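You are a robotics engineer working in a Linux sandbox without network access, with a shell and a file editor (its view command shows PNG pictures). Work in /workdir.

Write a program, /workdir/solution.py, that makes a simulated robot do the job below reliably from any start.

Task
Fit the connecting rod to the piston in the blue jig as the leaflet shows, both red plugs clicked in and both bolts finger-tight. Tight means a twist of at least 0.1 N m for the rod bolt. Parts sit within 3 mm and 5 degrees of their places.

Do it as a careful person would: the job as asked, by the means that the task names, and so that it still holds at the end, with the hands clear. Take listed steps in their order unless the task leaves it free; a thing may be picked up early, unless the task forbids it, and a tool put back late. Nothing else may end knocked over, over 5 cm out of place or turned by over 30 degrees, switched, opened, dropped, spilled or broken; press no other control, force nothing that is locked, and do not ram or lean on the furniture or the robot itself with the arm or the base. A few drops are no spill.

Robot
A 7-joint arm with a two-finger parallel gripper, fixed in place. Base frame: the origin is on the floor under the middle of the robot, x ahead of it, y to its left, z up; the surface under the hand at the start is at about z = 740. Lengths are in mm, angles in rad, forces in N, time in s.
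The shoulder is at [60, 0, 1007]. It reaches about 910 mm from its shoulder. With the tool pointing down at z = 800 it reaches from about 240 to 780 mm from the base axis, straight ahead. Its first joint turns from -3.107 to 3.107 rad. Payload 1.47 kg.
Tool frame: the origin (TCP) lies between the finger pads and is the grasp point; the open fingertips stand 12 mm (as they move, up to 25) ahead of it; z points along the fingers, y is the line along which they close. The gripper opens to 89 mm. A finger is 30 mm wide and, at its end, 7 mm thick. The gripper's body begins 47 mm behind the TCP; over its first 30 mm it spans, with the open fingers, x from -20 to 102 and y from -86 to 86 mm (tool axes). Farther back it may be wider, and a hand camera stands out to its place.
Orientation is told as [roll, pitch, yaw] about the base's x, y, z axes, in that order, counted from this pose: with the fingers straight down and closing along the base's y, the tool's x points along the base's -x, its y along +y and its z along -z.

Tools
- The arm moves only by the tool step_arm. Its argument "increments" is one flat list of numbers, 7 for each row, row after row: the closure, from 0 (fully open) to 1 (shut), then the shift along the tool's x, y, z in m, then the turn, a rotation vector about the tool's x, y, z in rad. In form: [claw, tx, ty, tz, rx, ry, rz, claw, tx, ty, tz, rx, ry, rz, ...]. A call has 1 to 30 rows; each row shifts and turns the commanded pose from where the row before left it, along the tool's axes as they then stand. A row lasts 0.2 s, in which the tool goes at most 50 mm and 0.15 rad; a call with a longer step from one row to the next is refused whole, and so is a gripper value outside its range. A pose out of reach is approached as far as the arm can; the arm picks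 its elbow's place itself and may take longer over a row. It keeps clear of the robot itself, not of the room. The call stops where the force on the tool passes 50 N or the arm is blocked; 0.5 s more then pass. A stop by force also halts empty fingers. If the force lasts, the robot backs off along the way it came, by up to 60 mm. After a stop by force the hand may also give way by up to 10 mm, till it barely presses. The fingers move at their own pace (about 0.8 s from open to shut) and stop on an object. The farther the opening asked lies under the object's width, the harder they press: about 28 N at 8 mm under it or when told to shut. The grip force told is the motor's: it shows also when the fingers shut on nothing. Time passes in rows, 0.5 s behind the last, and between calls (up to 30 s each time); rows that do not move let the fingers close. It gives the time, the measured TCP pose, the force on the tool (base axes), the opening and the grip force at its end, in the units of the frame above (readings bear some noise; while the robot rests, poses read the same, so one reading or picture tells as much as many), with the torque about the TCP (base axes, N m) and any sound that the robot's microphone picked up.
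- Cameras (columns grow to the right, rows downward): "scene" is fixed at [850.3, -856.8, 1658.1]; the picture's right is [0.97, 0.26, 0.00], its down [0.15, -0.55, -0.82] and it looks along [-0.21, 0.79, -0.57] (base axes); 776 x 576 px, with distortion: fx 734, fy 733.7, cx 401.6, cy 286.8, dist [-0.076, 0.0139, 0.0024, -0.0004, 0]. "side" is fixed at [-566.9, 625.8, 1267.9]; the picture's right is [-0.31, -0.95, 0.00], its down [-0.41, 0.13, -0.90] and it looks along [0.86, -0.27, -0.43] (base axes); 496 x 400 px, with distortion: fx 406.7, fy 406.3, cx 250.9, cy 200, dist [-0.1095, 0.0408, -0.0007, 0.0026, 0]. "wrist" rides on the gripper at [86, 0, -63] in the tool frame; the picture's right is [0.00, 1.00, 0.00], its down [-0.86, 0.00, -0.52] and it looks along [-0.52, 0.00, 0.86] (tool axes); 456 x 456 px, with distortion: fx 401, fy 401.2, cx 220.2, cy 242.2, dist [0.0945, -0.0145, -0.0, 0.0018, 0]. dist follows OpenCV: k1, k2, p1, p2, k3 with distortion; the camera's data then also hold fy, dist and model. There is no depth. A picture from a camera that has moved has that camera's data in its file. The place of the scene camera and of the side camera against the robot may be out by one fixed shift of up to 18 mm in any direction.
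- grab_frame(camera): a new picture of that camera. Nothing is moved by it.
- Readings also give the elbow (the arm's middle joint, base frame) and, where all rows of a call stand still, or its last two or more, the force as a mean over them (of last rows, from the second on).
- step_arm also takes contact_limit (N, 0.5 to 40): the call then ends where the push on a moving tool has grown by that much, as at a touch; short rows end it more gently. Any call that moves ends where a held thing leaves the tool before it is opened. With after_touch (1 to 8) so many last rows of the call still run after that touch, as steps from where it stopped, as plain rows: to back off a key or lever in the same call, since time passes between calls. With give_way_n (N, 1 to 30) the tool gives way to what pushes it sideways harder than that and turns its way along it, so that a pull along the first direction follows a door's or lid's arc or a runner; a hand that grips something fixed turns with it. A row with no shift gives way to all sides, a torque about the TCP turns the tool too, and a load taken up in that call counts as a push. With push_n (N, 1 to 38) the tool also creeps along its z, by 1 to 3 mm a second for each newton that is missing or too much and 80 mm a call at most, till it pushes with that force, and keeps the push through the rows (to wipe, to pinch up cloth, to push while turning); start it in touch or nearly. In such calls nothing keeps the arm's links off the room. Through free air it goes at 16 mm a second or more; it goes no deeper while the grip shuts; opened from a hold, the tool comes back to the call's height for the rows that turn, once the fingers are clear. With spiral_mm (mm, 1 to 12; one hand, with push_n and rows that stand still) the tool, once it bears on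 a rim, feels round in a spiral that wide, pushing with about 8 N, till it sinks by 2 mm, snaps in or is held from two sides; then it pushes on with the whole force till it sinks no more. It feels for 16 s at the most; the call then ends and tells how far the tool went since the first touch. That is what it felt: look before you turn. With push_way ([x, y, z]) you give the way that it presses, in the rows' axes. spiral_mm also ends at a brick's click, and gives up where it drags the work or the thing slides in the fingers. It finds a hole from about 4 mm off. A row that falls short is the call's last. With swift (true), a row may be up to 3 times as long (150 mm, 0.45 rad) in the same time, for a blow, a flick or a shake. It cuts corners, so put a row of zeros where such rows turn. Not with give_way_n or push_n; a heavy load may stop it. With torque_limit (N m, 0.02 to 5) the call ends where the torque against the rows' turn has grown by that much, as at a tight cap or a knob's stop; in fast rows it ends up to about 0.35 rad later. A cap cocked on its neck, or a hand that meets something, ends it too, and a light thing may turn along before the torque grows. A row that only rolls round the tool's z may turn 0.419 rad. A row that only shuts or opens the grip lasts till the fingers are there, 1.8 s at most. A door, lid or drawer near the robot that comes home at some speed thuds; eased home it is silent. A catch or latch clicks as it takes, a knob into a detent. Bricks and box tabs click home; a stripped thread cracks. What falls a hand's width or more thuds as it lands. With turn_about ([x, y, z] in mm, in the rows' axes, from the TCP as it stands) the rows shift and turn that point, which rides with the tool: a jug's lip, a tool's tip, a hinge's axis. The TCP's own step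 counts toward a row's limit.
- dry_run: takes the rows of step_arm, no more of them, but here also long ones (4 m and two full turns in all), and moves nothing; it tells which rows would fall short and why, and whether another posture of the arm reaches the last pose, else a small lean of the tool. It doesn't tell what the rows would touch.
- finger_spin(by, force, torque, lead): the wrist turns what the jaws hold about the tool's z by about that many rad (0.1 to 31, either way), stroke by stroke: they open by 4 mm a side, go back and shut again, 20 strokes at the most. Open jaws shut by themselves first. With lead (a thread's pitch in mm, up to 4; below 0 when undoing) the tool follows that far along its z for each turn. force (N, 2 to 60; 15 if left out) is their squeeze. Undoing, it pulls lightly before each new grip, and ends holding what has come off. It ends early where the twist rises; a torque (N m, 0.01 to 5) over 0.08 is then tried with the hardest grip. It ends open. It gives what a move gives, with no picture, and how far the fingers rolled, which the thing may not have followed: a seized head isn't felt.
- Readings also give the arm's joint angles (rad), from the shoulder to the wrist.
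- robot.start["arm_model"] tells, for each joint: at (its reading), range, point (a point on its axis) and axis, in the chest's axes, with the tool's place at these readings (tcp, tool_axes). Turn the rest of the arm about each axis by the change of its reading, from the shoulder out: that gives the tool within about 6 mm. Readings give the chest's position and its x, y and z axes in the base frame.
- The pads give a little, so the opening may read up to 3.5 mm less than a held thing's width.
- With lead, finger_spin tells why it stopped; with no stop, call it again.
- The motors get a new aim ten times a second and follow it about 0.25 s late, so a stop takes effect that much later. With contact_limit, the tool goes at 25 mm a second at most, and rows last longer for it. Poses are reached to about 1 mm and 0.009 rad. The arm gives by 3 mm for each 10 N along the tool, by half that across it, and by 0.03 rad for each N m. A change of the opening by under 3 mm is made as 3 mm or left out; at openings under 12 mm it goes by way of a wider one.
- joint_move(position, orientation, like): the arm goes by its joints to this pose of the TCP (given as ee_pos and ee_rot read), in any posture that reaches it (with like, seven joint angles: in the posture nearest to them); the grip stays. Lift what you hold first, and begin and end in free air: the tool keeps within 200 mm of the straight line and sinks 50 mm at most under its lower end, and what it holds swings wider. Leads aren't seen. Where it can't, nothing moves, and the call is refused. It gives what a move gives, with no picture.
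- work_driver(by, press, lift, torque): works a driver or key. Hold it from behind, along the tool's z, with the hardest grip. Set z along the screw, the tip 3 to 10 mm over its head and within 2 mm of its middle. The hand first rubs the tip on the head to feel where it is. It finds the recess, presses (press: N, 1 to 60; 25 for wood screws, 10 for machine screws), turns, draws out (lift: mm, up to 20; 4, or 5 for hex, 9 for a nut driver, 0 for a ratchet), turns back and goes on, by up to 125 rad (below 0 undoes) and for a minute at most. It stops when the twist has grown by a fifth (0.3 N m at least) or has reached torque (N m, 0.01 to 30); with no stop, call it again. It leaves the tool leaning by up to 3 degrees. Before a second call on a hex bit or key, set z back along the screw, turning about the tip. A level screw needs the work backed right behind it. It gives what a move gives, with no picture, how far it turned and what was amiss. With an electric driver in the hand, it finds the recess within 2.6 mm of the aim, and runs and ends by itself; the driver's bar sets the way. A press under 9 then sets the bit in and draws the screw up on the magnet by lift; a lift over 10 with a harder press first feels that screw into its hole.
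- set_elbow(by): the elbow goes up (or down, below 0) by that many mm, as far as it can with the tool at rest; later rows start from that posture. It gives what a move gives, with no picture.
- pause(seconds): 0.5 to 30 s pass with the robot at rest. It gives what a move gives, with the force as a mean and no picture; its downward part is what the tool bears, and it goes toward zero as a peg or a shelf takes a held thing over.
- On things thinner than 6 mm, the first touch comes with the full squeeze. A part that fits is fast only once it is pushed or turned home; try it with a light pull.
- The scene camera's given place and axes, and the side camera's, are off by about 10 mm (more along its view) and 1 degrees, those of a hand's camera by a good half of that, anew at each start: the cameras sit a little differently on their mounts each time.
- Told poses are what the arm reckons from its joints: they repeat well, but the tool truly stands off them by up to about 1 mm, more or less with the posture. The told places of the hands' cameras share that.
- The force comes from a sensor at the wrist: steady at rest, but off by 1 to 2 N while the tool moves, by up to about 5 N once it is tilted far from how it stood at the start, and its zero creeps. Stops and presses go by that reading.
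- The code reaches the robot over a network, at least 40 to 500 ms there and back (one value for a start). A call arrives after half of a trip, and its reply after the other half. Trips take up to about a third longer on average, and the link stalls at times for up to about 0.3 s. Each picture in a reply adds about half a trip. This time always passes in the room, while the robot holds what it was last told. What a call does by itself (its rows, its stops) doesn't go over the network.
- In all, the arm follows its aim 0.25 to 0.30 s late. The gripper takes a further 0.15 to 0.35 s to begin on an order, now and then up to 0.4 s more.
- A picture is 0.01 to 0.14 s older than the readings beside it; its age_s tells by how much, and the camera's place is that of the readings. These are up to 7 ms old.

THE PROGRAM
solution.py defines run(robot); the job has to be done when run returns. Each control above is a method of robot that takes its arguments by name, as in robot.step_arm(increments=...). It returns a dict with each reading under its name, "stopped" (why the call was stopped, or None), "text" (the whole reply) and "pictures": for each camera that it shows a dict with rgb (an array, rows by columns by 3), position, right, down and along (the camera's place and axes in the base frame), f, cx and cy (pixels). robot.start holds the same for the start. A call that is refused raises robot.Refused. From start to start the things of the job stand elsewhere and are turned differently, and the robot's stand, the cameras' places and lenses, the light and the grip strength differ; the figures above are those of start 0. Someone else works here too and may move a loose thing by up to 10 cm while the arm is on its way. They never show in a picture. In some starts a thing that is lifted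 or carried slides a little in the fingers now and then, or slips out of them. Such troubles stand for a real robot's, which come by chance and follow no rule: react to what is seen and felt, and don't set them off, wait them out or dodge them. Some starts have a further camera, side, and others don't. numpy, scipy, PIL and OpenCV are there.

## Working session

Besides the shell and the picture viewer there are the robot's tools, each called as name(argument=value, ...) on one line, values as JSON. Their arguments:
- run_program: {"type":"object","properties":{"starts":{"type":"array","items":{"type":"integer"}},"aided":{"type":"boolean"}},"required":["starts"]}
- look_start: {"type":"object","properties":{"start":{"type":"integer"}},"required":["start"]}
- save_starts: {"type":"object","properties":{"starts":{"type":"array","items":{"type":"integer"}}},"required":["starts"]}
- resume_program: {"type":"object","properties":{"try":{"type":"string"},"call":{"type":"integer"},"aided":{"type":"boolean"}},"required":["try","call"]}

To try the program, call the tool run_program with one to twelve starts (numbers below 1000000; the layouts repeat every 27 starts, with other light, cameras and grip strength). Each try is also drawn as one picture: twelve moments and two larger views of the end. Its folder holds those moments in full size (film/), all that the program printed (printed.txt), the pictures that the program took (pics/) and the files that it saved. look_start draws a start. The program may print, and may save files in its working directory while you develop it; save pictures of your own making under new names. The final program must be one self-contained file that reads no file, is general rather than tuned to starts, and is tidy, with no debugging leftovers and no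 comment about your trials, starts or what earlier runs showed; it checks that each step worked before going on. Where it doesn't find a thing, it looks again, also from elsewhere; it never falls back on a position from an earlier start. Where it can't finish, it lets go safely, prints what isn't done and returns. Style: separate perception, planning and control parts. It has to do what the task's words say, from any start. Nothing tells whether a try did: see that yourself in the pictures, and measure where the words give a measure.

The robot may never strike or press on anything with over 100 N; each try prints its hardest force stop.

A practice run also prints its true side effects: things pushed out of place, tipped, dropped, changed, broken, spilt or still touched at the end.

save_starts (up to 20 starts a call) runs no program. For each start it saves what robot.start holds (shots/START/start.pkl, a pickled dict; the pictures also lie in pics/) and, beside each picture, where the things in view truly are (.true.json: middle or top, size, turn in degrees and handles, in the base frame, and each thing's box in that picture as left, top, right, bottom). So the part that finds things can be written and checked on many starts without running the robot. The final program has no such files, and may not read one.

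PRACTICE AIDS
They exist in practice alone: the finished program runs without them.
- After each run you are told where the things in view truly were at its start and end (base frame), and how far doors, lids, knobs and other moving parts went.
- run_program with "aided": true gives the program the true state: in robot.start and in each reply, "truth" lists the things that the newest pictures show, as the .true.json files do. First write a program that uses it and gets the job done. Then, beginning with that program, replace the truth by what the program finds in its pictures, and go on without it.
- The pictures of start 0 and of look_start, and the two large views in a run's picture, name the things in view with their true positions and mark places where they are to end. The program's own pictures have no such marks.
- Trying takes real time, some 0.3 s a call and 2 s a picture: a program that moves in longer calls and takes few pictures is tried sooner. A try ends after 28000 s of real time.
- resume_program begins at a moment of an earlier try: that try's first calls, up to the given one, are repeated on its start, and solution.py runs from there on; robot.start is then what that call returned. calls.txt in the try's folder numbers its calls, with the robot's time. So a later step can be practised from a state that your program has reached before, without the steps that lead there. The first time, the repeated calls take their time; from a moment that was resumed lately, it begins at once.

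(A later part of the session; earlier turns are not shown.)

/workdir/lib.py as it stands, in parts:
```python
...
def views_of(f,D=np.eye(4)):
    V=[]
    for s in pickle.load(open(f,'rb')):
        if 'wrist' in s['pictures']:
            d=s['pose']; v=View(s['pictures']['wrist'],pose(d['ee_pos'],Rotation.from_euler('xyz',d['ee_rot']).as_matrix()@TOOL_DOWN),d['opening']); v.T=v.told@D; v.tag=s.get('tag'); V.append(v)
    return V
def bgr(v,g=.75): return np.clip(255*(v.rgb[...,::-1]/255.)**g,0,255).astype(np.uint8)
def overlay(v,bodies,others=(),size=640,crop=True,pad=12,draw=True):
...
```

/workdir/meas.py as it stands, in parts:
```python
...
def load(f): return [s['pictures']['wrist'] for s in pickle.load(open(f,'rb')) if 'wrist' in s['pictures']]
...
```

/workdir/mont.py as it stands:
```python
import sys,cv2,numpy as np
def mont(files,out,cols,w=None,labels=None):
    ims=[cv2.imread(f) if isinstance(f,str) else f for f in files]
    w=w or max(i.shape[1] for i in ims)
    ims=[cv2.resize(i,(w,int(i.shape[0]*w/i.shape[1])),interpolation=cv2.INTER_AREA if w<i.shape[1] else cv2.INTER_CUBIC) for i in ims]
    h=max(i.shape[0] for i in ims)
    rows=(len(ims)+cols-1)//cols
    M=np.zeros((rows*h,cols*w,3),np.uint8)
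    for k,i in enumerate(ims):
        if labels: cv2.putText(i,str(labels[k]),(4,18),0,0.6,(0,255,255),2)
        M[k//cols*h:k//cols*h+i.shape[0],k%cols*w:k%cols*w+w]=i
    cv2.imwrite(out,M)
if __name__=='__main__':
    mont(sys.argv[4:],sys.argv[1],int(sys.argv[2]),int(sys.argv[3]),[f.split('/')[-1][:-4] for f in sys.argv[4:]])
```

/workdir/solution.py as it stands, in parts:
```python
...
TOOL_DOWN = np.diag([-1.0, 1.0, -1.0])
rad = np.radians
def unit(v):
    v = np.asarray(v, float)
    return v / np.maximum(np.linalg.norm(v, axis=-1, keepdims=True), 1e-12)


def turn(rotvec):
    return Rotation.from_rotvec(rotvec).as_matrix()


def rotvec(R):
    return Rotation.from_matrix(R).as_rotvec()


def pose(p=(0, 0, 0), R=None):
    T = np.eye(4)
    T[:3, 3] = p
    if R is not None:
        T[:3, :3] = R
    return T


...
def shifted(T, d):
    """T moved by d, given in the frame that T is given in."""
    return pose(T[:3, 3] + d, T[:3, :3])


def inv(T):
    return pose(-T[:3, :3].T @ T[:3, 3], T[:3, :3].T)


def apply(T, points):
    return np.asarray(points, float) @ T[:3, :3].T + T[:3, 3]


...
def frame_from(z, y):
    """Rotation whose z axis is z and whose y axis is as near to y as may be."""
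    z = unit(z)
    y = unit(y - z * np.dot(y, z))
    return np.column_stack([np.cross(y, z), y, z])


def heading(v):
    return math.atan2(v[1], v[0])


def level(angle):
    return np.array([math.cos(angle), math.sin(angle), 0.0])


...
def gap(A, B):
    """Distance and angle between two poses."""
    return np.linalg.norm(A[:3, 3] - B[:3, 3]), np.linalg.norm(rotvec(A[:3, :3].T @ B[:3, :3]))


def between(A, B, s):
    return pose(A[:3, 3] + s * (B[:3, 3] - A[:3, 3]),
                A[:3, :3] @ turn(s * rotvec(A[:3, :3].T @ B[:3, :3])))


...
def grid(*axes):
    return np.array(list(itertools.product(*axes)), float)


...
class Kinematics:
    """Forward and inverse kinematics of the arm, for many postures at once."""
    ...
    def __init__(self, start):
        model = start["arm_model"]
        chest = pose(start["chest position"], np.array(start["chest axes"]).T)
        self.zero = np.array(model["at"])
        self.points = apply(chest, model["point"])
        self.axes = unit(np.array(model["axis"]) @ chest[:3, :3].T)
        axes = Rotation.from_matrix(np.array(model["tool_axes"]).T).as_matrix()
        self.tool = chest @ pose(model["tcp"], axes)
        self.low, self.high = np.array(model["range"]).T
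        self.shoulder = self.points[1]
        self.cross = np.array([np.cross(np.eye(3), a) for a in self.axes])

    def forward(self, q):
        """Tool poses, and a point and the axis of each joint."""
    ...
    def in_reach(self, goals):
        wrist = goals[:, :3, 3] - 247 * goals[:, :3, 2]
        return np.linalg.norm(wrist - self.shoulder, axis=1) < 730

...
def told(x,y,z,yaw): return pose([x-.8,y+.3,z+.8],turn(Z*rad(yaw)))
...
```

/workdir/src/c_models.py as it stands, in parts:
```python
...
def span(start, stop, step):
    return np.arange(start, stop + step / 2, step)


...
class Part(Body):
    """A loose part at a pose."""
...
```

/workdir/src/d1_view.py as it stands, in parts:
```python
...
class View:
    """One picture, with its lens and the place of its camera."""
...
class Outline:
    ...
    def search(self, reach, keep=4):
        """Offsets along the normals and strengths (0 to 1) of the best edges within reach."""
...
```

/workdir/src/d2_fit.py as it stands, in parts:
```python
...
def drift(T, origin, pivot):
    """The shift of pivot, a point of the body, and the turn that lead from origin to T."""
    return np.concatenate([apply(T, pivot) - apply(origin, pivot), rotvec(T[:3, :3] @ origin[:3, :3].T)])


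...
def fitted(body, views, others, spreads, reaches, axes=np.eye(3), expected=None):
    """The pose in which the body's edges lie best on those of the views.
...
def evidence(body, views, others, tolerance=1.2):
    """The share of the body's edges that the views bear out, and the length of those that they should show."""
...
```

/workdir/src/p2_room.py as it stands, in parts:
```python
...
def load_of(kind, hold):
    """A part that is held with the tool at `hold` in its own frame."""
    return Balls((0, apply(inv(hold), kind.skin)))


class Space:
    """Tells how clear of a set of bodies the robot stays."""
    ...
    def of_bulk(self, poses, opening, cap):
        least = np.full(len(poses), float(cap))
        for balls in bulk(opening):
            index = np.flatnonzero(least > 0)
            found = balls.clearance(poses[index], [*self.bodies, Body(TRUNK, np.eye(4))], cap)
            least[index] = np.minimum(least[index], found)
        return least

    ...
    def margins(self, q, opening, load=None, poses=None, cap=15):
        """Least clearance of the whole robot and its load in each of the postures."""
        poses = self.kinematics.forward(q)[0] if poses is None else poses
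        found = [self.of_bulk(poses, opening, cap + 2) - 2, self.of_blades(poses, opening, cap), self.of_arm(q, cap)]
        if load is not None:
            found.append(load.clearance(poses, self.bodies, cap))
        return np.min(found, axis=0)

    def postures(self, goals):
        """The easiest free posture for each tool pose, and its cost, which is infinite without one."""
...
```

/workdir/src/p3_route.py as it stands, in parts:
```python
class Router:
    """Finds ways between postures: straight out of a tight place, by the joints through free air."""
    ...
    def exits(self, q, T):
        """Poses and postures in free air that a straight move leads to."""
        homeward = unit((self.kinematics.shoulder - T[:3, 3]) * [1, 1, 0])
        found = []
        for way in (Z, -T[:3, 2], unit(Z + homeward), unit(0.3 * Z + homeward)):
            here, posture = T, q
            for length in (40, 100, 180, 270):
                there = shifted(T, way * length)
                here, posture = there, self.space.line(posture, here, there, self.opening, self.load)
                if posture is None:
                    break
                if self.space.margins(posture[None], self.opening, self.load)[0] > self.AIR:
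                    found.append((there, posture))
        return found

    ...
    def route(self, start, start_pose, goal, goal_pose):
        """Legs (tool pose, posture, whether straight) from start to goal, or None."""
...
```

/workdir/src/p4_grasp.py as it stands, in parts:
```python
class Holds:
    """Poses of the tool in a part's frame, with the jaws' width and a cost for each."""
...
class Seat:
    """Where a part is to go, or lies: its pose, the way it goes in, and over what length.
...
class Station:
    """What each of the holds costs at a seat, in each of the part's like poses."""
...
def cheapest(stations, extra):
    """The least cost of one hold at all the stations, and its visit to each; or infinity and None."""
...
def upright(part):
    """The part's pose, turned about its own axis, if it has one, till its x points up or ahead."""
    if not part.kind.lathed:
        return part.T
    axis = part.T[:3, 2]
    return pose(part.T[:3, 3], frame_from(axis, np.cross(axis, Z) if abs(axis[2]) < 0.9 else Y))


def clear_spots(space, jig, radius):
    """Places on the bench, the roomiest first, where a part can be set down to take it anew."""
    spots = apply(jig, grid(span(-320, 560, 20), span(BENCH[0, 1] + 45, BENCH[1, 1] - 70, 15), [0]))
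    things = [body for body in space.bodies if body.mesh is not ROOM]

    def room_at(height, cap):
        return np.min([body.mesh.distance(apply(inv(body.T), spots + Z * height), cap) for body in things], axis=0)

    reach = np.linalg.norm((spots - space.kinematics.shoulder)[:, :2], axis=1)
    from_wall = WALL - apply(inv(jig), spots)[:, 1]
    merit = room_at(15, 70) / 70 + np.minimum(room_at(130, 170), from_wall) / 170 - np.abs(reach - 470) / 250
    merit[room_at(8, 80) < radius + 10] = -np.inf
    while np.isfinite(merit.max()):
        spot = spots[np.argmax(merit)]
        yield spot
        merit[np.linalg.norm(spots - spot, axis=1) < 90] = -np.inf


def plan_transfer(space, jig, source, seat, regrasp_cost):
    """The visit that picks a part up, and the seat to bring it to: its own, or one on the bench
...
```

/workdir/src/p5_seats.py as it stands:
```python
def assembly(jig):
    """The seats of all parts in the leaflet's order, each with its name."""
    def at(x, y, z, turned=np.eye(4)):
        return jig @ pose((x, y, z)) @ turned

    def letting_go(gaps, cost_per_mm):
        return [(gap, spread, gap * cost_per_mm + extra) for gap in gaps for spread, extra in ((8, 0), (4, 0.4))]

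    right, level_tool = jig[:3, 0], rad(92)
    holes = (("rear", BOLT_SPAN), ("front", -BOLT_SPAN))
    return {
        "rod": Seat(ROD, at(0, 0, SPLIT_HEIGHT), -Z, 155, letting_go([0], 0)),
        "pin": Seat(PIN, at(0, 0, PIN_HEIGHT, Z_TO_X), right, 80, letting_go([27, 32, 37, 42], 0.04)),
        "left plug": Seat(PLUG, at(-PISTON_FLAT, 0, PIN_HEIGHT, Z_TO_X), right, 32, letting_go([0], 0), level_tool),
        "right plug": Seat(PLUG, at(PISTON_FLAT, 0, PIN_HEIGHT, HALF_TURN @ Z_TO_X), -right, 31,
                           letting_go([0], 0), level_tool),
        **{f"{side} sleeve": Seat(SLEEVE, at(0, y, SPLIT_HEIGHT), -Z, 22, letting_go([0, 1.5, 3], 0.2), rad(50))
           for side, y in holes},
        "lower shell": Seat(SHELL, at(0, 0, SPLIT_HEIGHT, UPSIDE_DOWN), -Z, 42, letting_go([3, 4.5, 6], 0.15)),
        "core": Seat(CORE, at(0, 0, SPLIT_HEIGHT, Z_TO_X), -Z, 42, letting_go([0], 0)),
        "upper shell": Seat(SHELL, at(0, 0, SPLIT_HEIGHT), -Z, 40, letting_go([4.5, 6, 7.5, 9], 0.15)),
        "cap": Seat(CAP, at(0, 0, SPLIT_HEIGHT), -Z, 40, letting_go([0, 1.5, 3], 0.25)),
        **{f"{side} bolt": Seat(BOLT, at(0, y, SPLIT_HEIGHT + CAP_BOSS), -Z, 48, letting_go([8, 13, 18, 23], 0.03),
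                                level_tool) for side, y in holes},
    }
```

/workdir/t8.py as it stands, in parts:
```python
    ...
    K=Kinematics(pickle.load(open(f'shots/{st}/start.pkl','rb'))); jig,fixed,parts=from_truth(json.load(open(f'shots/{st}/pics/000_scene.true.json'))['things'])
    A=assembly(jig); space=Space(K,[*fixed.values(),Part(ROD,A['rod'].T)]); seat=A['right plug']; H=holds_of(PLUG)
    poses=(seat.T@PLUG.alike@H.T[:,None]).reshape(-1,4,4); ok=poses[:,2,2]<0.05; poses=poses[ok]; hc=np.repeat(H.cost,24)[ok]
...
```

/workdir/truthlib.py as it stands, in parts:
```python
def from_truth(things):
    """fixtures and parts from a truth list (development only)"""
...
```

View /workdir/v/a.png

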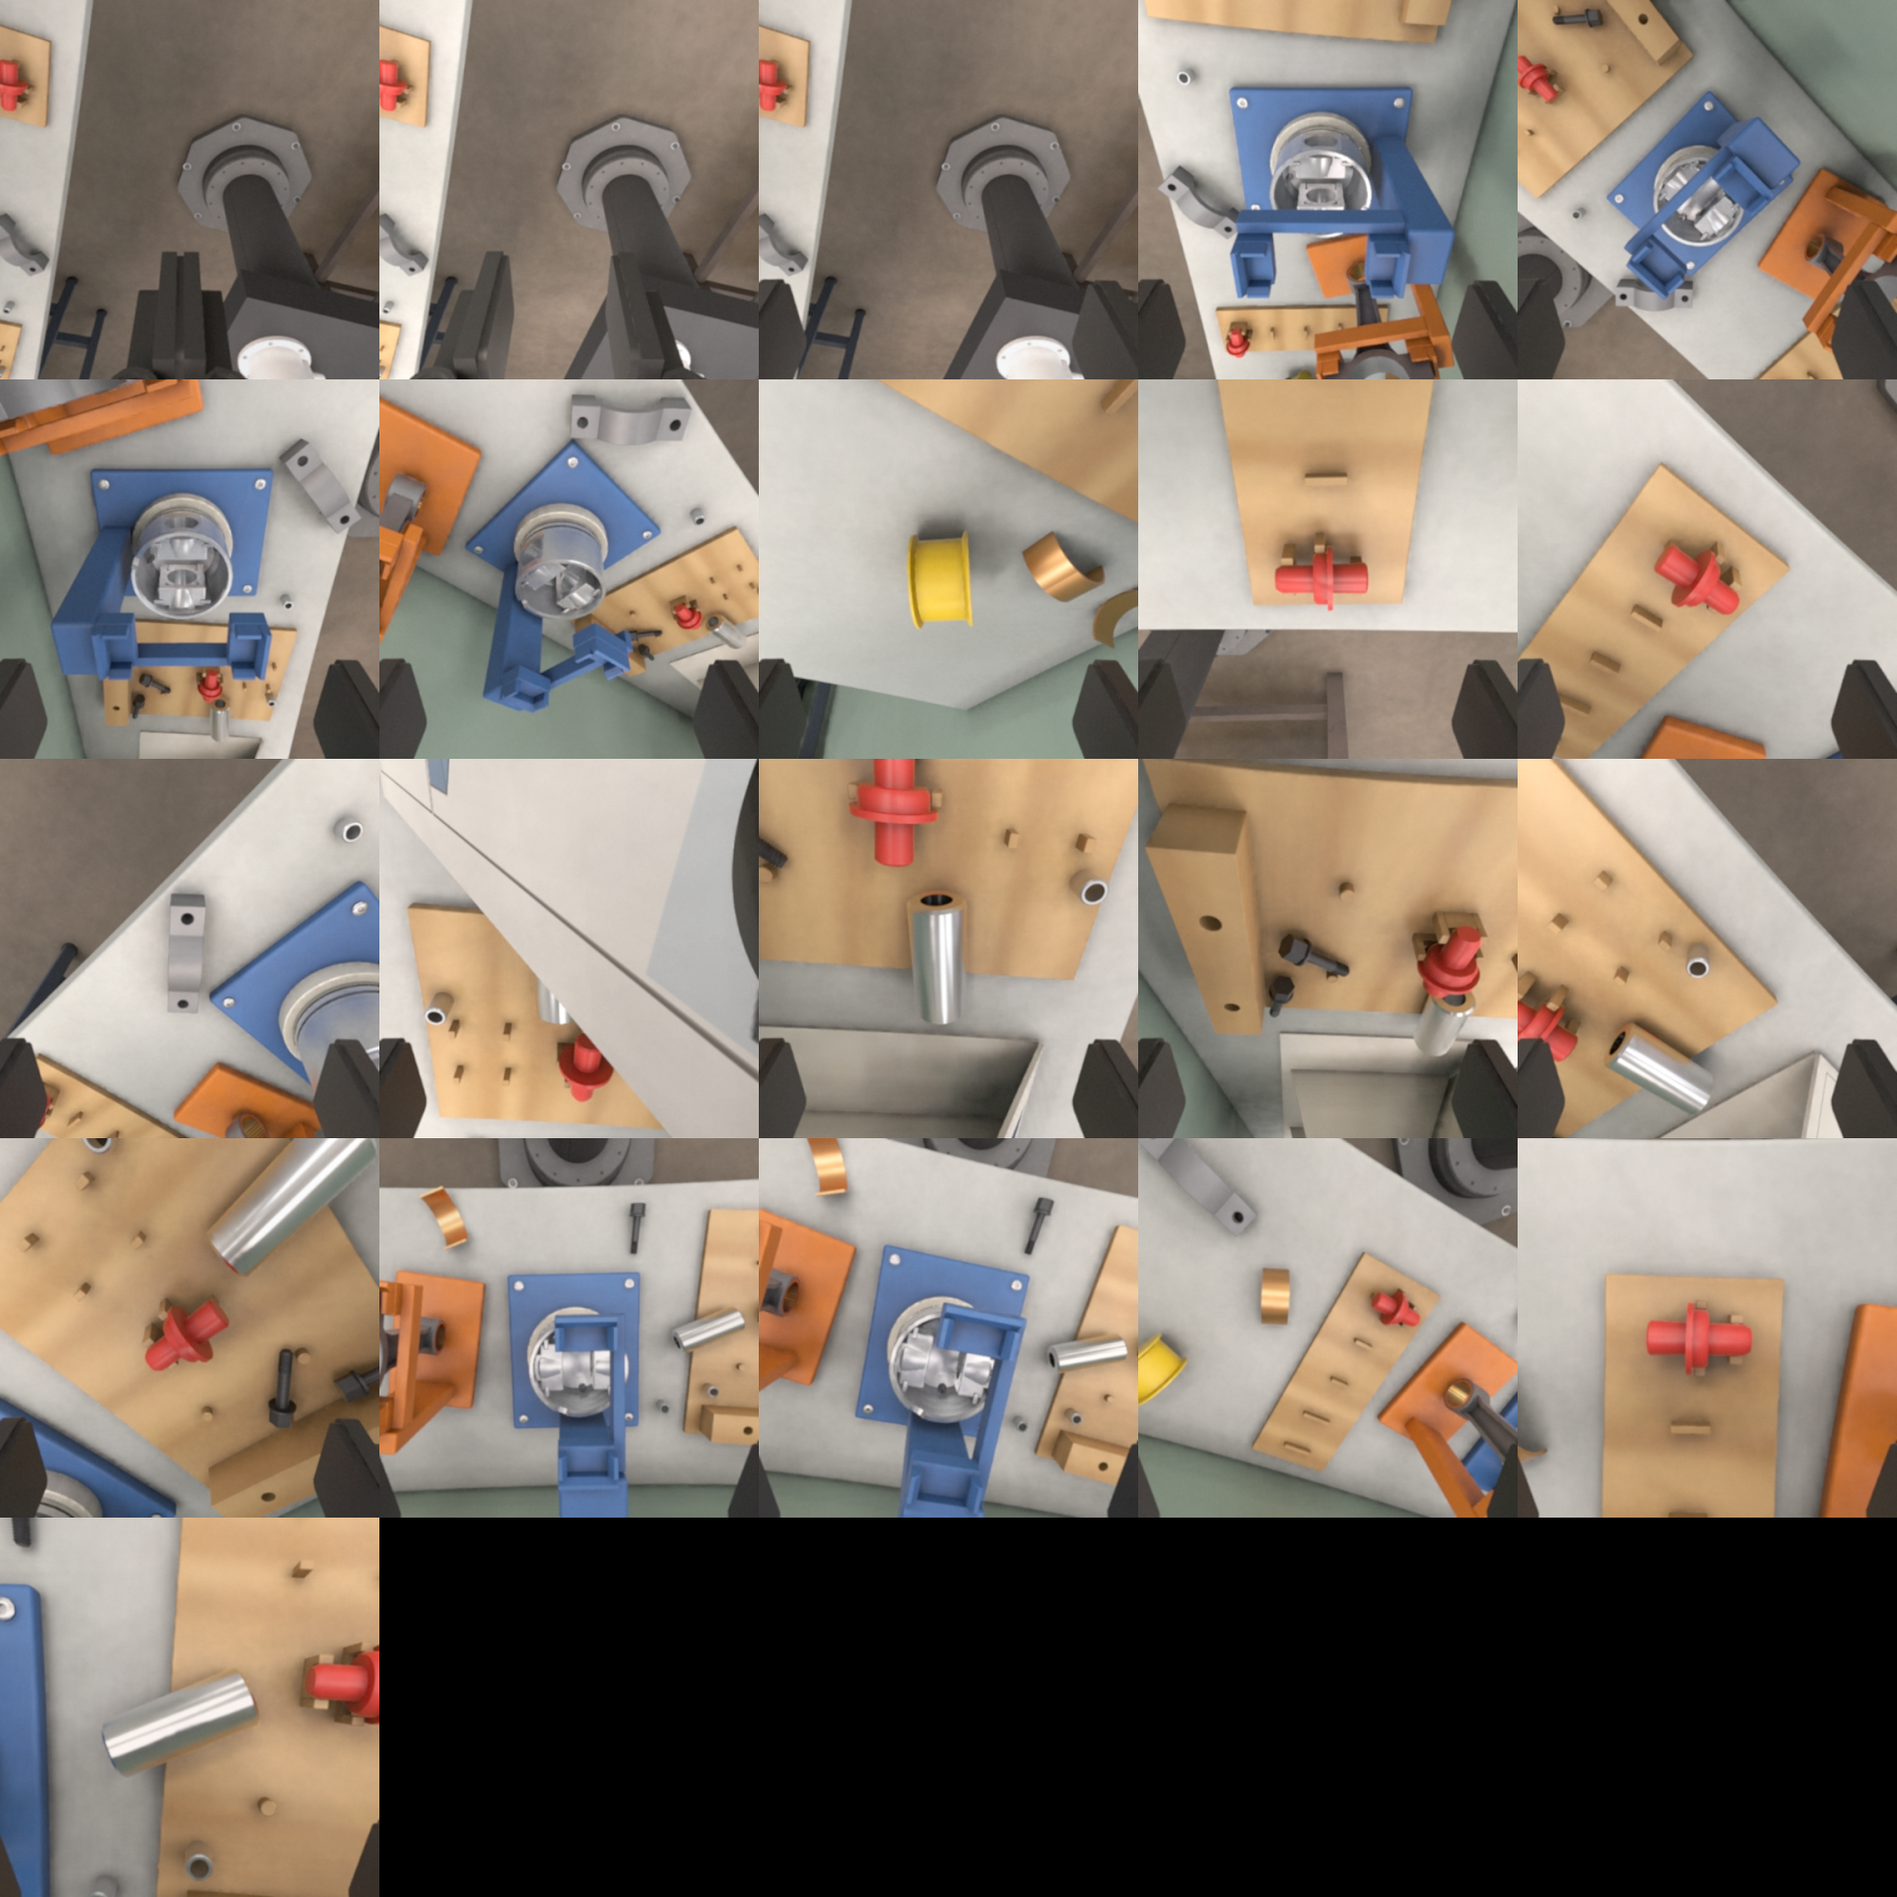

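```bash
cd /workdir; rm v/a.png; python - <<'E'
exec(open('/workdir/lib.py').read())
D,J=pickle.load(open('jig1.pkl','rb'))
V=views_of('runs/008_start1/shots.pkl',D)
F=[v for v in V if v.tag=='fingers']
ims=[]
for v in [F[0],F[2],F[4]]:
    fs=v.fingers; v.fingers=[]; v.rgb=np.clip(v.rgb*1.8,0,255).astype(np.uint8)
    ims.append(overlay(v,fs,size=520))
mont(ims,'v/a.png',3,520)
E
```

```text
(no output)
```

View /workdir/v/a.png

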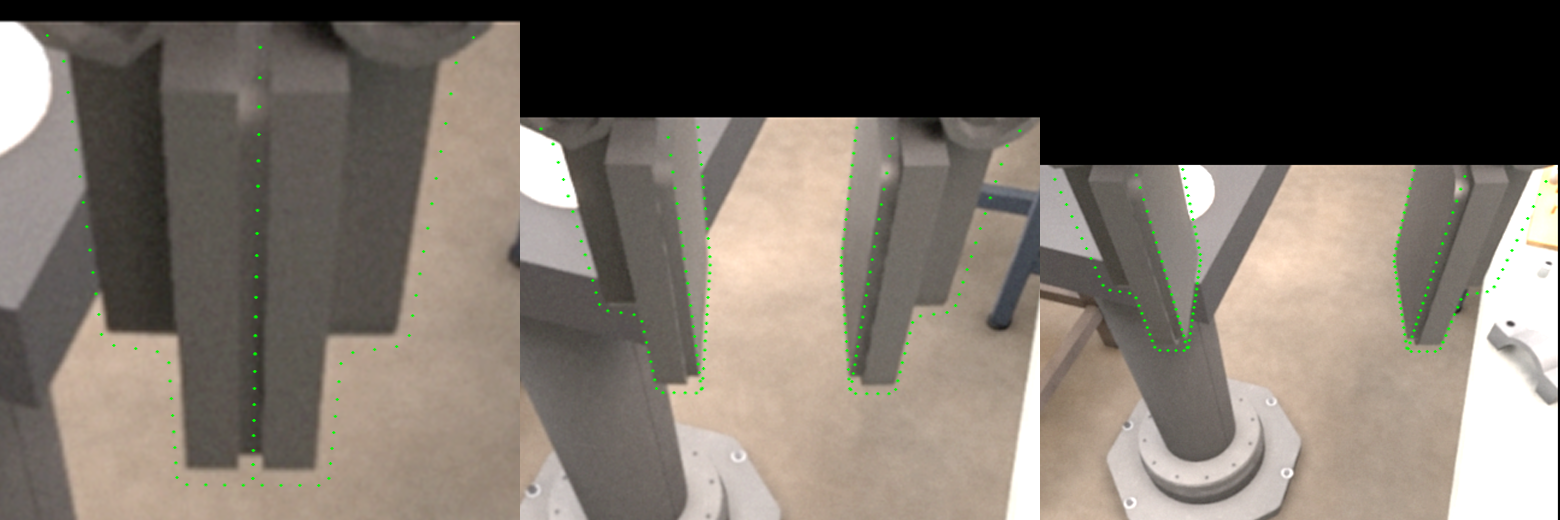

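```bash
cd /workdir; cat > src/q1_arm.py <<'E'
# ======================================================================================
# Control
# ======================================================================================

class Setback(Exception):
    """A step did not go as planned."""


class Arm:
    """Moves the robot. `aim` is the pose that it was last told to take, `T` the one it measures."""

    FULLY_OPEN = 88.8

    def __init__(self, robot):
        self.robot, self.kinematics = robot, Kinematics(robot.start)
        self._note(robot.start)
        self.aim, self.asked = self.T, self.opening

    def _note(self, reply):
        self.T = pose(reply["ee_pos"], Rotation.from_euler("xyz", reply["ee_rot"]).as_matrix() @ TOOL_DOWN)
        self.q = np.array(reply["joint angles"])
        self.force = np.array(reply.get("mean force", reply["contact_force"]))
        self.opening, self.stopped, self.text = reply["opening"], reply.get("stopped"), reply.get("text", "")

    def _step(self, rows, **options):
        closure = float(np.clip(1 - self.asked / self.FULLY_OPEN, 0, 1))
        self._note(self.robot.step_arm(increments=[float(v) for row in rows for v in (closure, *row)], **options))

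    def rest(self, rows=3, **options):
        self._step([np.zeros(6)] * rows, **options)

    def set_jaws(self, opening):
        self.asked = opening
        self.rest(1)

    def slide(self, goal, step=30.0, touch=None, **options):
        """Goes straight to the goal, by step mm a row; tells whether it got there without a stop."""
        start = self.aim
        distance, angle = gap(start, goal)
        count = max(1, math.ceil(distance / step), math.ceil(angle / min(0.12, 0.01 * step)))
        path = [between(start, goal, i / count) for i in range(count + 1)]
        rows = [np.concatenate([D[:3, 3] / 1000, rotvec(D[:3, :3])])
                for D in (inv(a) @ b for a, b in zip(path, path[1:]))]
        if touch:
            options["contact_limit"] = touch
        for first in range(0, count, 30):
            self._step(rows[first:first + 30], **options)
            if self.stopped:
                share = np.dot(self.T[:3, 3] - start[:3, 3], goal[:3, 3] - start[:3, 3]) / max(distance, 1e-6) ** 2
                self.aim = self.T if "measured one" in self.stopped else between(start, goal, share)
                return False
        self.aim = goal
        return True

    def shift(self, by, step=30.0, touch=None, **options):
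        return self.slide(shifted(self.aim, by), step, touch, **options)

    def swing(self, goal, posture, stride=1.0):
        """Goes by the joints to the posture, in legs short enough to keep to the checked way."""
        start = self.q
        count = max(1, math.ceil(np.max(np.abs(posture - start) * [1, 1, 1, 1, 1, 1, 0.6]) / stride))
        for i in range(1, count + 1):
            q = start + (posture - start) * i / count
            T = goal if i == count else self.kinematics.forward(q)[0][0]
            angles = Rotation.from_matrix(T[:3, :3] @ TOOL_DOWN).as_euler("xyz")
            try:
                self._note(self.robot.joint_move(position=T[:3, 3].tolist(), orientation=angles.tolist(),
                                                 like=q.tolist()))
            except self.robot.Refused as refusal:
                if stride < 0.3:
                    raise Setback(f"the arm found no way ({refusal})")
                return self.swing(goal, posture, stride / 2)
            self.aim = T
            if self.stopped:
                self.aim = self.T
                raise Setback(f"the arm was stopped on its way ({self.stopped})")

    def travel(self, space, goal, posture, load=None):
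        """Goes to the goal by a way that keeps clear of the things in the space."""
        legs = Router(space, round(self.opening, 0), load).route(self.q, self.aim, posture, goal)
        if legs is None:
            raise Setback("there is no free way for the arm")
        for T, q, straight in legs:
            if not straight:
                self.swing(T, q)
            elif not self.slide(T, 5.0, touch=12):
                raise Setback("the hand met something on its way")

    def picture(self, mount):
        view = View(self.robot.grab_frame(camera="wrist")["pictures"]["wrist"], self.T, self.opening)
        view.T = view.told @ mount
        return view


E
cat > src/p6_look.py <<'E'
CAMERA = pose((86.4, 0, -63.4), frame_from((-0.5153, 0, 0.857), (-0.857, 0, -0.5153)))


def viewpoints(space, target, distances, opening, load=None, slants=(0, 20, 40)):
    """Tool poses in free air from which the wrist camera looks at the target, their postures and costs."""
    poses = []
    for distance, bearing, slant, roll in grid(distances, span(0, 315, 45), slants, (0, 90, 180, 270)):
        along = math.sin(rad(slant)) * level(rad(bearing)) - math.cos(rad(slant)) * Z
        if slant or not roll:
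            R = frame_from(along, level(rad(bearing + roll)))
            poses.append(pose(target - distance * along, R) @ inv(CAMERA))
    poses = np.array(poses)
    poses = poses[(poses[:, 2, 2] < -0.3) & space.kinematics.in_reach(poses)]
    poses = poses[space.of_bulk(poses, opening, 16) > 15]
    q, costs = space.postures(poses)
    good = np.flatnonzero(np.isfinite(costs))
    good = good[space.margins(q[good], opening, load, poses[good]) > Router.AIR]
    return poses[good], q[good], costs[good]


E
cat > harness.py <<'E'
import pickle,json
LOG=open('log.txt','w')
np.set_printoptions(precision=2,suppress=True,linewidth=170)
def L(*a): print(*a,file=LOG,flush=True)
SHOTS=[]
def rel(J,T):
    D=inv(J)@T; return '%s r%s'%(D[:3,3].round(2),np.degrees(rotvec(D[:3,:3])).round(1))
class H:
    def __init__(s,robot,st,D,J,things,done=()):
        if 'arm_model' not in robot.start:
            d=robot.pause(seconds=.5); robot.start={**st,**d}
        s.arm=Arm(robot); s.D,s.J=D,J; s.K=s.arm.kinematics; s.robot=robot
        j,s.fixed,s.parts=from_truth(things); off=J[:3,3]-j[:3,3]
        for b in [*s.fixed.values(),*s.parts]: b.T=shifted(b.T,off)
        for k in('jig','piston','room'): s.fixed[k].T=J
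        s.seats=assembly(J); s.done=[]
        for n in done: p=s.choose(n); s.parts.remove(p); s.done.append(Part(p.kind,s.seats[n].T))
    def bodies(s): return [*s.fixed.values(),*s.parts,*s.done]
    def space(s): return Space(s.K,s.bodies())
    def choose(s,name):
        seat=s.seats[name]; c=[p for p in s.parts if p.kind is seat.kind]
        if seat.kind is SHELL: c=[p for p in c if p.T[2,2]*seat.T[2,2]>0]
        if seat.kind is PLUG: c=[p for p in c if p.T[:3,2]@seat.T[:3,2]>0]
        return c[0]
    def snap(s,tag):
        v=s.arm.picture(s.D); v.tag=tag; SHOTS.append(dict(pictures=dict(wrist=dict(rgb=v.rgb,f=v.focal[0],fy=v.focal[1],cx=v.centre[0],cy=v.centre[1],dist=v.dist,position=v.told[:3,3],right=v.told[:3,0],down=v.told[:3,1],along=v.told[:3,2])),tag=tag,pose=dict(ee_pos=v.tool[:3,3],ee_rot=Rotation.from_matrix(v.tool[:3,:3]@TOOL_DOWN).as_euler('xyz'),opening=v.opening)))
        return v
    def save(s): pickle.dump(SHOTS,open('shots.pkl','wb'))
    def rep(s,tag,H=None):
        a=s.arm; L('  ',tag,'p',apply(inv(s.J),(a.T if H is None else a.T@inv(H))[:3,3]),'F',a.force@s.J[:3,:3],'op',a.opening,(a.stopped or '')[:90],[l for l in a.text.split('\n') if 'click' in l or 'sound' in l or 'heard' in l])
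    def look(s,target,n=2,dist=(170,230),tag='look',slants=(20,40)):
        sp=s.space(); P,Q,C=viewpoints(sp,target,dist,round(s.arm.opening,0),slants=slants); V=[]
        cam=(P@CAMERA)[:,:3,3]; dirs=unit(cam-target)
        for i in range(len(P)):
            pts=np.linspace(cam[i],target+dirs[i]*45,25)
            if min(b.mesh.distance(apply(inv(b.T),pts),20).min() for b in s.bodies())<8: C[i]+=10
        C=C+np.linalg.norm(cam-target,axis=1)/100
        for k in range(n):
            i=int(np.argmin(C+.3*np.abs(Q-s.arm.q)@Router.EFFORT)); s.arm.travel(sp,P[i],Q[i]); V.append(s.snap(tag)); C=C+4*np.clip(dirs@dirs[i]-.7,0,1)/.3
        return V
    def locate(s,part):
        V=s.look(part.middle); o=[b for b in s.bodies() if b is not part]; T0=part.T
        part.T=fitted(part,V,o,[4,4,2,.05,.05,.1],[10,5,3,2]); L('  located',rel(T0,part.T),np.round(evidence(part,V,o),2))
    def fetch(s,name):
        """returns visit at seat, hold"""
        seat=s.seats[name]; part=s.choose(name); a=s.arm
        for k in range(3):
            if a.opening<60: a.set_jaws(60)
            s.locate(part); s.parts.remove(part); sp=s.space()
            plan=plan_transfer(sp,s.J,Seat(part.kind,upright(part),run=165 if part.kind is ROD else 40),seat,1.5)
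            v,dest=plan; L(name,'pick',rel(s.J,v.tool),'open',v.opening,'stage' if dest is not seat else '')
            a.set_jaws(v.opening); a.travel(Space(s.K,[*s.bodies(),part]),v.empty,v.empty_q)
            a.slide(v.tool,3,touch=5); s.rep('at'); s.snap(name+' at'); hold=v.hold@inv(v.tool)@a.T
            a.set_jaws(0); s.rep('grip'); s.snap(name+' grip'); a.slide(v.loaded,4,touch=12); s.rep('lift'); vw=s.snap(name+' lift')
            P=Part(part.kind,a.T@inv(hold)); T=fitted(P,[vw],s.bodies(),[2,.3,2,.01,.1,.01],[10,5,3,2],a.T[:3,:3]); L('  in hand',drift(inv(a.T)@T,inv(hold),part.mesh.middle)*[1,1,1,57,57,57],np.round(evidence(Part(part.kind,T),[vw],s.bodies()),2))
            hold=inv(T)@a.T
            c,w=cheapest([Station(sp,dest,Holds(hold,v.width))],0); w=w[0]; L('  put',rel(s.J,w.tool),'gap',w.gap,'open',w.opening)
            a.travel(sp,w.loaded,w.loaded_q,load_of(part.kind,hold)); s.snap(name+' before')
            if dest is seat: s.done.append(Part(part.kind,seat.T)); return w
            a.slide(shifted(w.tool,-Z*3),2,touch=4); s.rep('set down',w.hold); part=Part(part.kind,a.T@inv(w.hold)); s.parts.insert(0,part); s.leave(w)
    def leave(s,w):
        a=s.arm; a.set_jaws(w.opening); a.shift(w.empty[:3,3]-w.tool[:3,3],4,touch=8); s.rep('left')
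E
cat > mk.sh <<'E'
cat src/*.py truthlib.py harness.py > solution.py
python - $1 $2 <<'P' >> solution.py
import sys,pickle,json,numpy as np
st=sys.argv[2]; d=pickle.load(open(f'shots/{st}/start.pkl','rb'))
print('ST=',{k:d[k] for k in('arm_model','chest position','chest axes')})
print('THINGS=',json.load(open(f'shots/{st}/pics/000_scene.true.json'))['things'])
D,J=pickle.load(open(f'jig{st}.pkl','rb'))[-2:]
print('D0,J0=np.array(%s),np.array(%s)'%(D.tolist(),J.tolist()))
print(open(sys.argv[1]).read())
P
E
cat > e11.py <<'E'
def run(robot):
    s=H(robot,ST,D0,J0,THINGS); a=s.arm; R=J0[:3,0]
    try:
        w=s.fetch('rod'); a.slide(shifted(w.tool,Z*50),5,touch=8); a.slide(shifted(w.tool,-Z*5),2,touch=8); s.rep('rod in',w.hold); s.leave(w)
        w=s.fetch('pin'); a.slide(w.tool,2,touch=8); s.rep('pin in',w.hold); s.leave(w); a.set_jaws(6)
        G=lambda x: J0@pose([x,0,60.7-3+12.2],turn(-Y*rad(35))@TOOL_DOWN)
        q,c=s.space().postures(G(-110)[None]); a.travel(Space(s.K,s.bodies()),G(-110),q[0]); a.slide(G(-32-26.2),2,touch=15); s.rep('pushed'); a.shift(-R*40)
        w=s.fetch('left plug'); a.slide(shifted(w.tool,R*6),1.5,touch=8); s.rep('plug',w.hold); s.snap('plug touch')
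    finally: s.save()
E
sh mk.sh e11.py 1; python -c "exec(open('solution.py').read())"
```

```text
(no output)
```

run_program(starts=[1])

```text
start 1: the program crashed; ended at 144 s after 67 calls; force stops 0; side effects: rod plug0 is still touched; picture: runs/016_start1/film.png
truly, at the start (base frame, mm): connecting rod middle [687.0, -236.0, 831.0], turned -75.0 degrees; rod bearing cap middle [507.0, -143.0, 757.0], turned -137.0 degrees; bare piston middle [636.0, -90.0, 790.0], turned -90.0 degrees; gudgeon pin middle [584.0, 182.0, 761.0], turned -88.0 degrees; bearing shell middle [753.0, -464.0, 753.0], turned 173.0 degrees; bearing shell middle [678.0, -453.0, 753.0], turned -98.0 degrees; yellow transit core middle [604.0, -482.0, 768.0], turned 36.0 degrees; dowel sleeve middle [515.0, -11.0, 748.0], turned -128.0 degrees; dowel sleeve middle [516.0, 146.0, 756.0], turned -11.0 degrees; red pin plug middle [600.0, 108.0, 767.0], turned 79.0 degrees; red pin plug middle [520.0, -362.0, 767.0], turned 84.0 degrees; rod bolt middle [700.0, 167.0, 755.0], turned 76.0 degrees; rod bolt middle [671.0, 121.0, 755.0], turned 138.0 degrees; rod leaflet middle [623.0, 454.0, 873.0], turned -95.0 degrees
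truly, at the end (base frame, mm): connecting rod middle [636.0, -90.0, 859.0], turned 90.0 degrees; rod bearing cap middle [507.0, -143.0, 757.0], turned -137.0 degrees; bare piston middle [636.0, -90.0, 790.0], turned -89.0 degrees; gudgeon pin middle [636.0, -90.0, 801.0], turned 90.0 degrees; bearing shell middle [753.0, -464.0, 753.0], turned 173.0 degrees; bearing shell middle [678.0, -453.0, 753.0], turned -98.0 degrees; yellow transit core middle [604.0, -482.0, 768.0], turned 36.0 degrees; dowel sleeve middle [515.0, -11.0, 748.0], turned -128.0 degrees; dowel sleeve middle [516.0, 146.0, 756.0], turned -11.0 degrees; red pin plug middle [600.0, 108.0, 807.0], turned 108.0 degrees; red pin plug middle [520.0, -362.0, 767.0], turned 84.0 degrees; rod bolt middle [698.0, 167.0, 755.0], turned 139.0 degrees; rod bolt middle [670.0, 120.0, 755.0], turned -159.0 degrees; wide parts board middle [620.0, 110.0, 759.0], turned -94.0 degrees; rod leaflet middle [623.0, 454.0, 873.0], turned -95.0 degrees; orange rod stand middle [696.0, -233.0, 816.0], turned -75.0 degrees
Traceback (most recent call last):
  File "solution.py", line 1424, in run
    w=s.fetch('left plug'); a.slide(shifted(w.tool,R*6),1.5,touch=8); s.rep('plug',w.hold); s.snap('plug touch')
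  File "solution.py", line 1409, in fetch
    a.travel(sp,w.loaded,w.loaded_q,load_of(part.kind,hold)); s.snap(name+' before')
    ~~~~~~~~^^^^^^^^^^^^^^^^^^^^^^^^^^^^^^^^^^^^^^^^^^^^^^^^
  File "solution.py", line 1310, in travel
    raise Setback("there is no free way for the arm")
<run_path>.Setback: there is no free way for the arm
```

```bash
cd /workdir; cat runs/016_start1/log.txt; cat > show.py <<'E'
exec(open('/workdir/lib.py').read())
run=sys.argv[1]; V=views_of(glob.glob(f'runs/{run}*/shots.pkl')[0]); pat=sys.argv[2] if len(sys.argv)>2 else ''
import re
V=[v for v in V if re.search(pat,v.tag or '')]
w=int(sys.argv[3]) if len(sys.argv)>3 else 380
mont([bgr(v)[::-1,::-1].copy() for v in V],'v/a.png',min(len(V),1600//w),w,[v.tag for v in V])
E
rm -f v/a.png; python show.py 016 'lift|before|grip'
```

```text
  located [-0.32 -0.85 -0.64] r[ 0.1 -0.2  0.2] [  0.56 811.42]
rod pick [144.3   57.58 161.92] r[-137.7  105.5   12. ] open 37.0 
   at p [144.54  56.92 162.37] F [ 0.1 -0.5  0.4] op 37.7  []
   grip p [144.44  56.92 162.57] F [ 0.11 -0.44  0.5 ] op 24.1  []
   lift p [144.66  57.84 328.37] F [-0.01 -0.31 -4.  ] op 24.1  []
  in hand [-0.15  0.38 -0.06  0.02 -0.02 -0.19] [  0.55 343.35]
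  put [ -0.53  -6.94 191.61] r[122.1 121.8 -10.5] gap 0 open 32.0
   rod in p [  0.72  -0.29 195.45] F [-0.29  2.8   2.1 ] op 24.1  []
   left p [ -0.52  -0.35 232.42] F [ 0.2  0.6 -0.5] op 32.0  []
  located [-0.39 -0.69  0.22] r[ 0.4 -0.2 -2.8] [  0.5  307.23]
pin pick [-243.61  -51.44   38.18] r[179.1   2.4 -15.5] open 40.0 
   at p [-243.17  -51.43   37.65] F [0.  0.3 0.1] op 40.1  []
   grip p [-243.07  -51.23   38.05] F [-0.04  0.23  0.16] op 26.9  []
   lift p [-243.29  -51.38   78.15] F [-0.1 -0.  -2.1] op 26.9  []
  in hand [ 1.6   0.22 -0.8  -0.08 -0.15 -0.  ] [  0.6  223.38]
  put [-68.92  -0.2   75.99] r[  0.4 170.2  -0.1] gap 42 open 35.0
   pin in p [-41.8   -0.27  61.74] F [-0.1 -0.3 -1.5] op 26.9  []
   left p [-76.42  -0.08 122.27] F [-0.1 -0.4  0.2] op 34.3  []
   pushed p [-59.02   0.02  70.23] F [ 0.7 -0.2  0.9] op 4.8  []
  located [-0.98  1.08 -0.73] r[ 6.7 -0.1 -0. ] [  0.46 382.26]
left plug pick [-224.01  -28.98   46.11] r[  4.5 169.3 -23. ] open 28.5 
   at p [-223.91  -28.85   46.48] F [ 0.1  0.5 -0.3] op 27.9  []
   grip p [-224.01  -28.85   46.69] F [ 0.13  0.45 -0.2 ] op 16.0  []
   lift p [-223.84  -28.9    86.58] F [-0.1  0.4 -0.3] op 16.0  []
  in hand [ 0.21 -0.42 -0.91 -0.09 -0.39 -0.62] [  0.51 135.97]
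  put [-61.6    0.73  80.77] r[  1.  170.4  -0. ] gap 0 open 23.5
```

View /workdir/v/a.png

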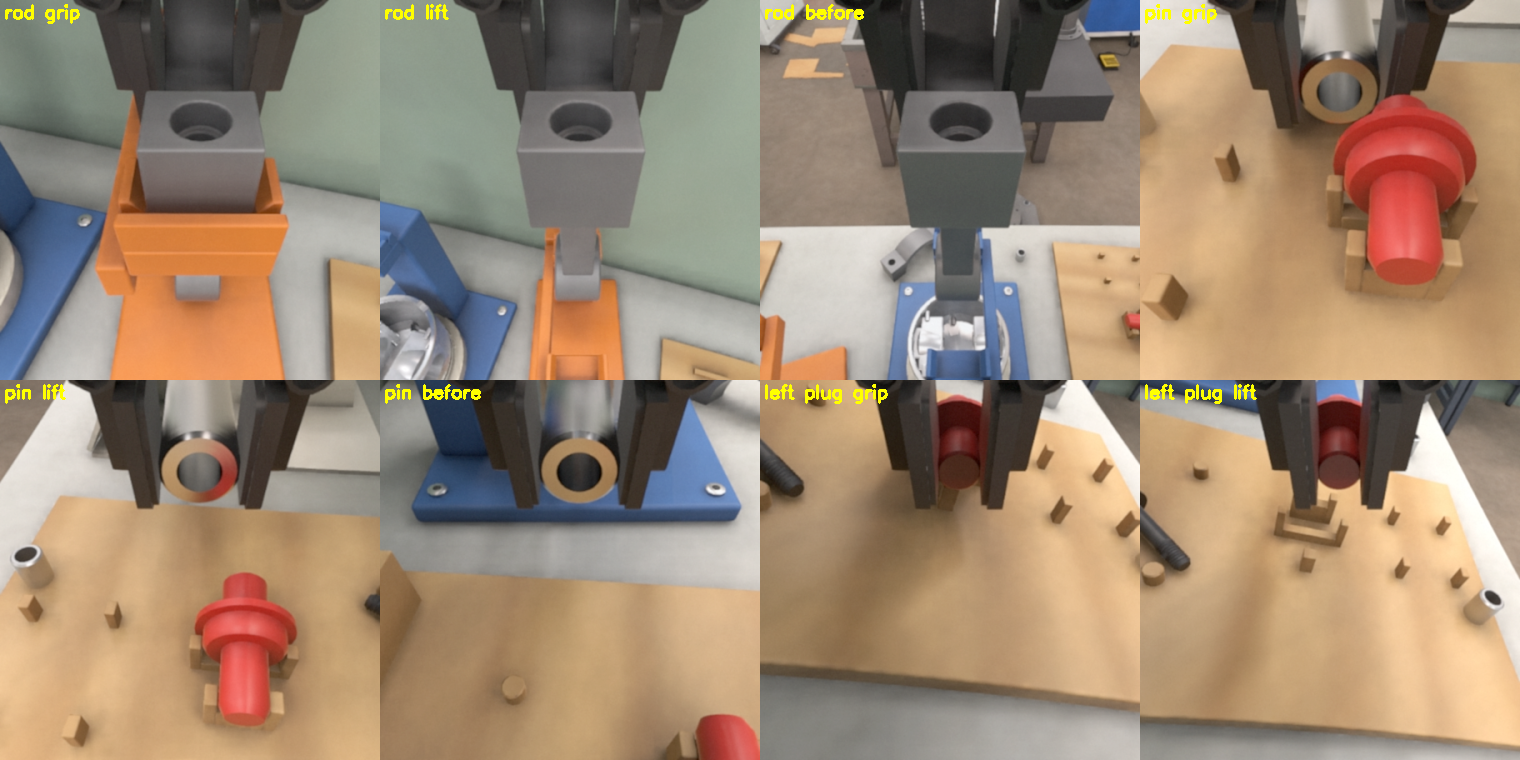

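```bash
cd /workdir; python - <<'E'
s=open('src/p3_route.py').read()
a=s.index('        homeward = unit('); b=s.index('            here, posture = T, q')
s=s[:a]+'''        home = heading(self.kinematics.shoulder - T[:3, 3])
        slanting = [unit(level(home + rad(aside)) + rise * Z)
                    for rise in (1.0, 3.0, 0.2) for aside in (0, 45, -45, 90, -90, 135, -135)]
        found = []
        for way in (Z, -T[:3, 2], *slanting):
            if len(found) >= 6:
                break
'''+s[b:]
open('src/p3_route.py','w').write(s)
E
sh mk.sh e11.py 1; python -c "exec(open('solution.py').read())"; grep -n "step_arm\|joint_move" runs/016_start1/calls.txt | tail -22 | cut -c1-110
```

```text
37:37 94.0 s step_arm
39:39 95.3 s step_arm
41:41 98.0 s step_arm
43:43 101.0 s joint_move
44:44 103.5 s joint_move
45:45 105.9 s step_arm
47:47 110.4 s step_arm
48:48 111.6 s step_arm
49:49 114.6 s step_arm
50:50 116.0 s step_arm
51:51 117.4 s joint_move
52:52 123.2 s step_arm
53:53 124.3 s step_arm
54:54 126.2 s step_arm
55:55 127.8 s joint_move
57:57 130.2 s joint_move
59:59 132.2 s step_arm
60:60 134.2 s joint_move
61:61 136.1 s joint_move
62:62 140.0 s step_arm
64:64 141.3 s step_arm
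66:66 144.0 s step_arm
```

run_program(starts=[1])

```text
start 1: the program ran to its end; ended at 154 s after 72 calls; force stops 0; side effects: rod plug0 is still touched; picture: runs/017_start1/film.png
truly, at the start (base frame, mm): connecting rod middle [687.0, -236.0, 831.0], turned -75.0 degrees; rod bearing cap middle [507.0, -143.0, 757.0], turned -137.0 degrees; bare piston middle [636.0, -90.0, 790.0], turned -90.0 degrees; gudgeon pin middle [584.0, 182.0, 761.0], turned -88.0 degrees; bearing shell middle [753.0, -464.0, 753.0], turned 173.0 degrees; bearing shell middle [678.0, -453.0, 753.0], turned -98.0 degrees; yellow transit core middle [604.0, -482.0, 768.0], turned 36.0 degrees; dowel sleeve middle [515.0, -11.0, 748.0], turned -128.0 degrees; dowel sleeve middle [516.0, 146.0, 756.0], turned -11.0 degrees; red pin plug middle [600.0, 108.0, 767.0], turned 79.0 degrees; red pin plug middle [520.0, -362.0, 767.0], turned 84.0 degrees; rod bolt middle [700.0, 167.0, 755.0], turned 76.0 degrees; rod bolt middle [671.0, 121.0, 755.0], turned 138.0 degrees; rod leaflet middle [623.0, 454.0, 873.0], turned -95.0 degrees
truly, at the end (base frame, mm): connecting rod middle [636.0, -90.0, 859.0], turned 90.0 degrees; rod bearing cap middle [507.0, -143.0, 757.0], turned -137.0 degrees; bare piston middle [636.0, -90.0, 790.0], turned -90.0 degrees; gudgeon pin middle [636.0, -95.0, 801.0], turned 90.0 degrees; bearing shell middle [753.0, -464.0, 753.0], turned 173.0 degrees; bearing shell middle [678.0, -453.0, 753.0], turned -98.0 degrees; yellow transit core middle [604.0, -482.0, 768.0], turned 36.0 degrees; dowel sleeve middle [515.0, -11.0, 748.0], turned -128.0 degrees; dowel sleeve middle [516.0, 146.0, 756.0], turned -11.0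 degrees; red pin plug middle [636.0, -54.0, 801.0], turned -179.0 degrees; red pin plug middle [520.0, -362.0, 767.0], turned 84.0 degrees; rod bolt middle [698.0, 167.0, 755.0], turned 138.0 degrees; rod bolt middle [670.0, 120.0, 755.0], turned -159.0 degrees; wide parts board middle [620.0, 110.0, 759.0], turned -94.0 degrees; orange rod stand middle [696.0, -233.0, 816.0], turned -75.0 degrees; narrow parts board middle [610.0, -363.0, 753.0], turned -89.0 degrees
```

```bash
cd /workdir; tail -8 runs/017_start1/log.txt; tail -4 runs/017_start1/calls.txt | cut -c1-200
```

```text
  located [-0.67  0.76 -0.41] r[ 6.7 -0.  -0.1] [  0.43 384.55]
left plug pick [-223.69  -28.76   46.38] r[  4.5 169.2 -22.9] open 28.5 
   at p [-223.81  -29.05   46.89] F [ 0.1  0.5 -0.4] op 27.9  []
   grip p [-223.81  -29.05   46.99] F [ 0.03  0.44 -0.28] op 16.0  []
   lift p [-223.24  -28.6    86.58] F [-0.1  0.2 -0.5] op 16.0  []
  in hand [ 0.43 -0.63 -0.65 -0.11 -0.38 -0.72] [  0.51 142.1 ]
  put [-61.63   0.52  81.07] r[  1.1 170.3  -0.3] gap 0 open 23.5
   plug p [-39.8   -0.53  61.42] F [-6.4  -1.59 -0.99] op 16.0  ['heard: snap']
69 148.0 s step_arm
70 148.0 s grab_frame
71 153.9 s step_arm
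72 153.9 s grab_frame
```

```bash
cd /workdir; cat >> harness.py <<'E'
    def trace(s,d,n,tag,H,stop=35):
        a=s.arm
        for i in range(n):
            a.shift(d); a.rest(2); s.rep(tag+' aim %s'%apply(inv(s.J),(a.aim@inv(H))[:3,3]),H)
            if a.stopped or -a.force@unit(d)>stop: break
    def goto(s,G,load=None):
        sp=s.space(); q,c=sp.postures(G[None]); s.arm.travel(sp,G,q[0],load)
    def down(s,p,az=90,tilt=0,lean=0): return s.J@pose(p,turn(Z*rad(az+180))@turn(-Y*rad(tilt))@turn(X*rad(lean))@TOOL_DOWN)
_n=Arm._note
def _note(self,reply):
    _n(self,reply)
    for l in self.text.split('\n'):
        if l.startswith('heard'): L('      ***',l,reply['clock'])
Arm._note=_note
E
cat > e12.py <<'E'
def run(robot):
    s=H(robot,ST,D0,J0,THINGS,('rod','pin','left plug')); a=s.arm; R=J0[:3,0]
    try:
        a.asked=0; a.rest(); s.rep('rest'); L(a.text)
        a.shift(-R*4,1,touch=5); s.rep('pull'); a.shift(R*1); a.set_jaws(24); a.shift(-R*30,4)
        w=s.fetch('right plug'); a.slide(shifted(w.tool,-R*6),1.5,touch=8); s.rep('plug',w.hold); s.snap('plug touch')
        s.trace(-R*1.2,5,'push',w.hold,20); a.slide(w.tool); s.leave(w)
        for n in ('rear sleeve','front sleeve'):
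            w=s.fetch(n); a.slide(shifted(w.tool,-Z*(8+w.gap)),1,touch=4); s.rep('sleeve',w.hold); s.snap('sleeve touch')
            s.trace(-Z*1.2,4,'push',w.hold,15); s.leave(w); s.snap('sleeve left')
        s.look(apply(J0,[0,0,200]),3,(140,170),'sleeves',(20,40,60))
    finally: s.save()
E
sh mk.sh e12.py 1; python -c "exec(open('solution.py').read())"
```

```text
(no output)
```

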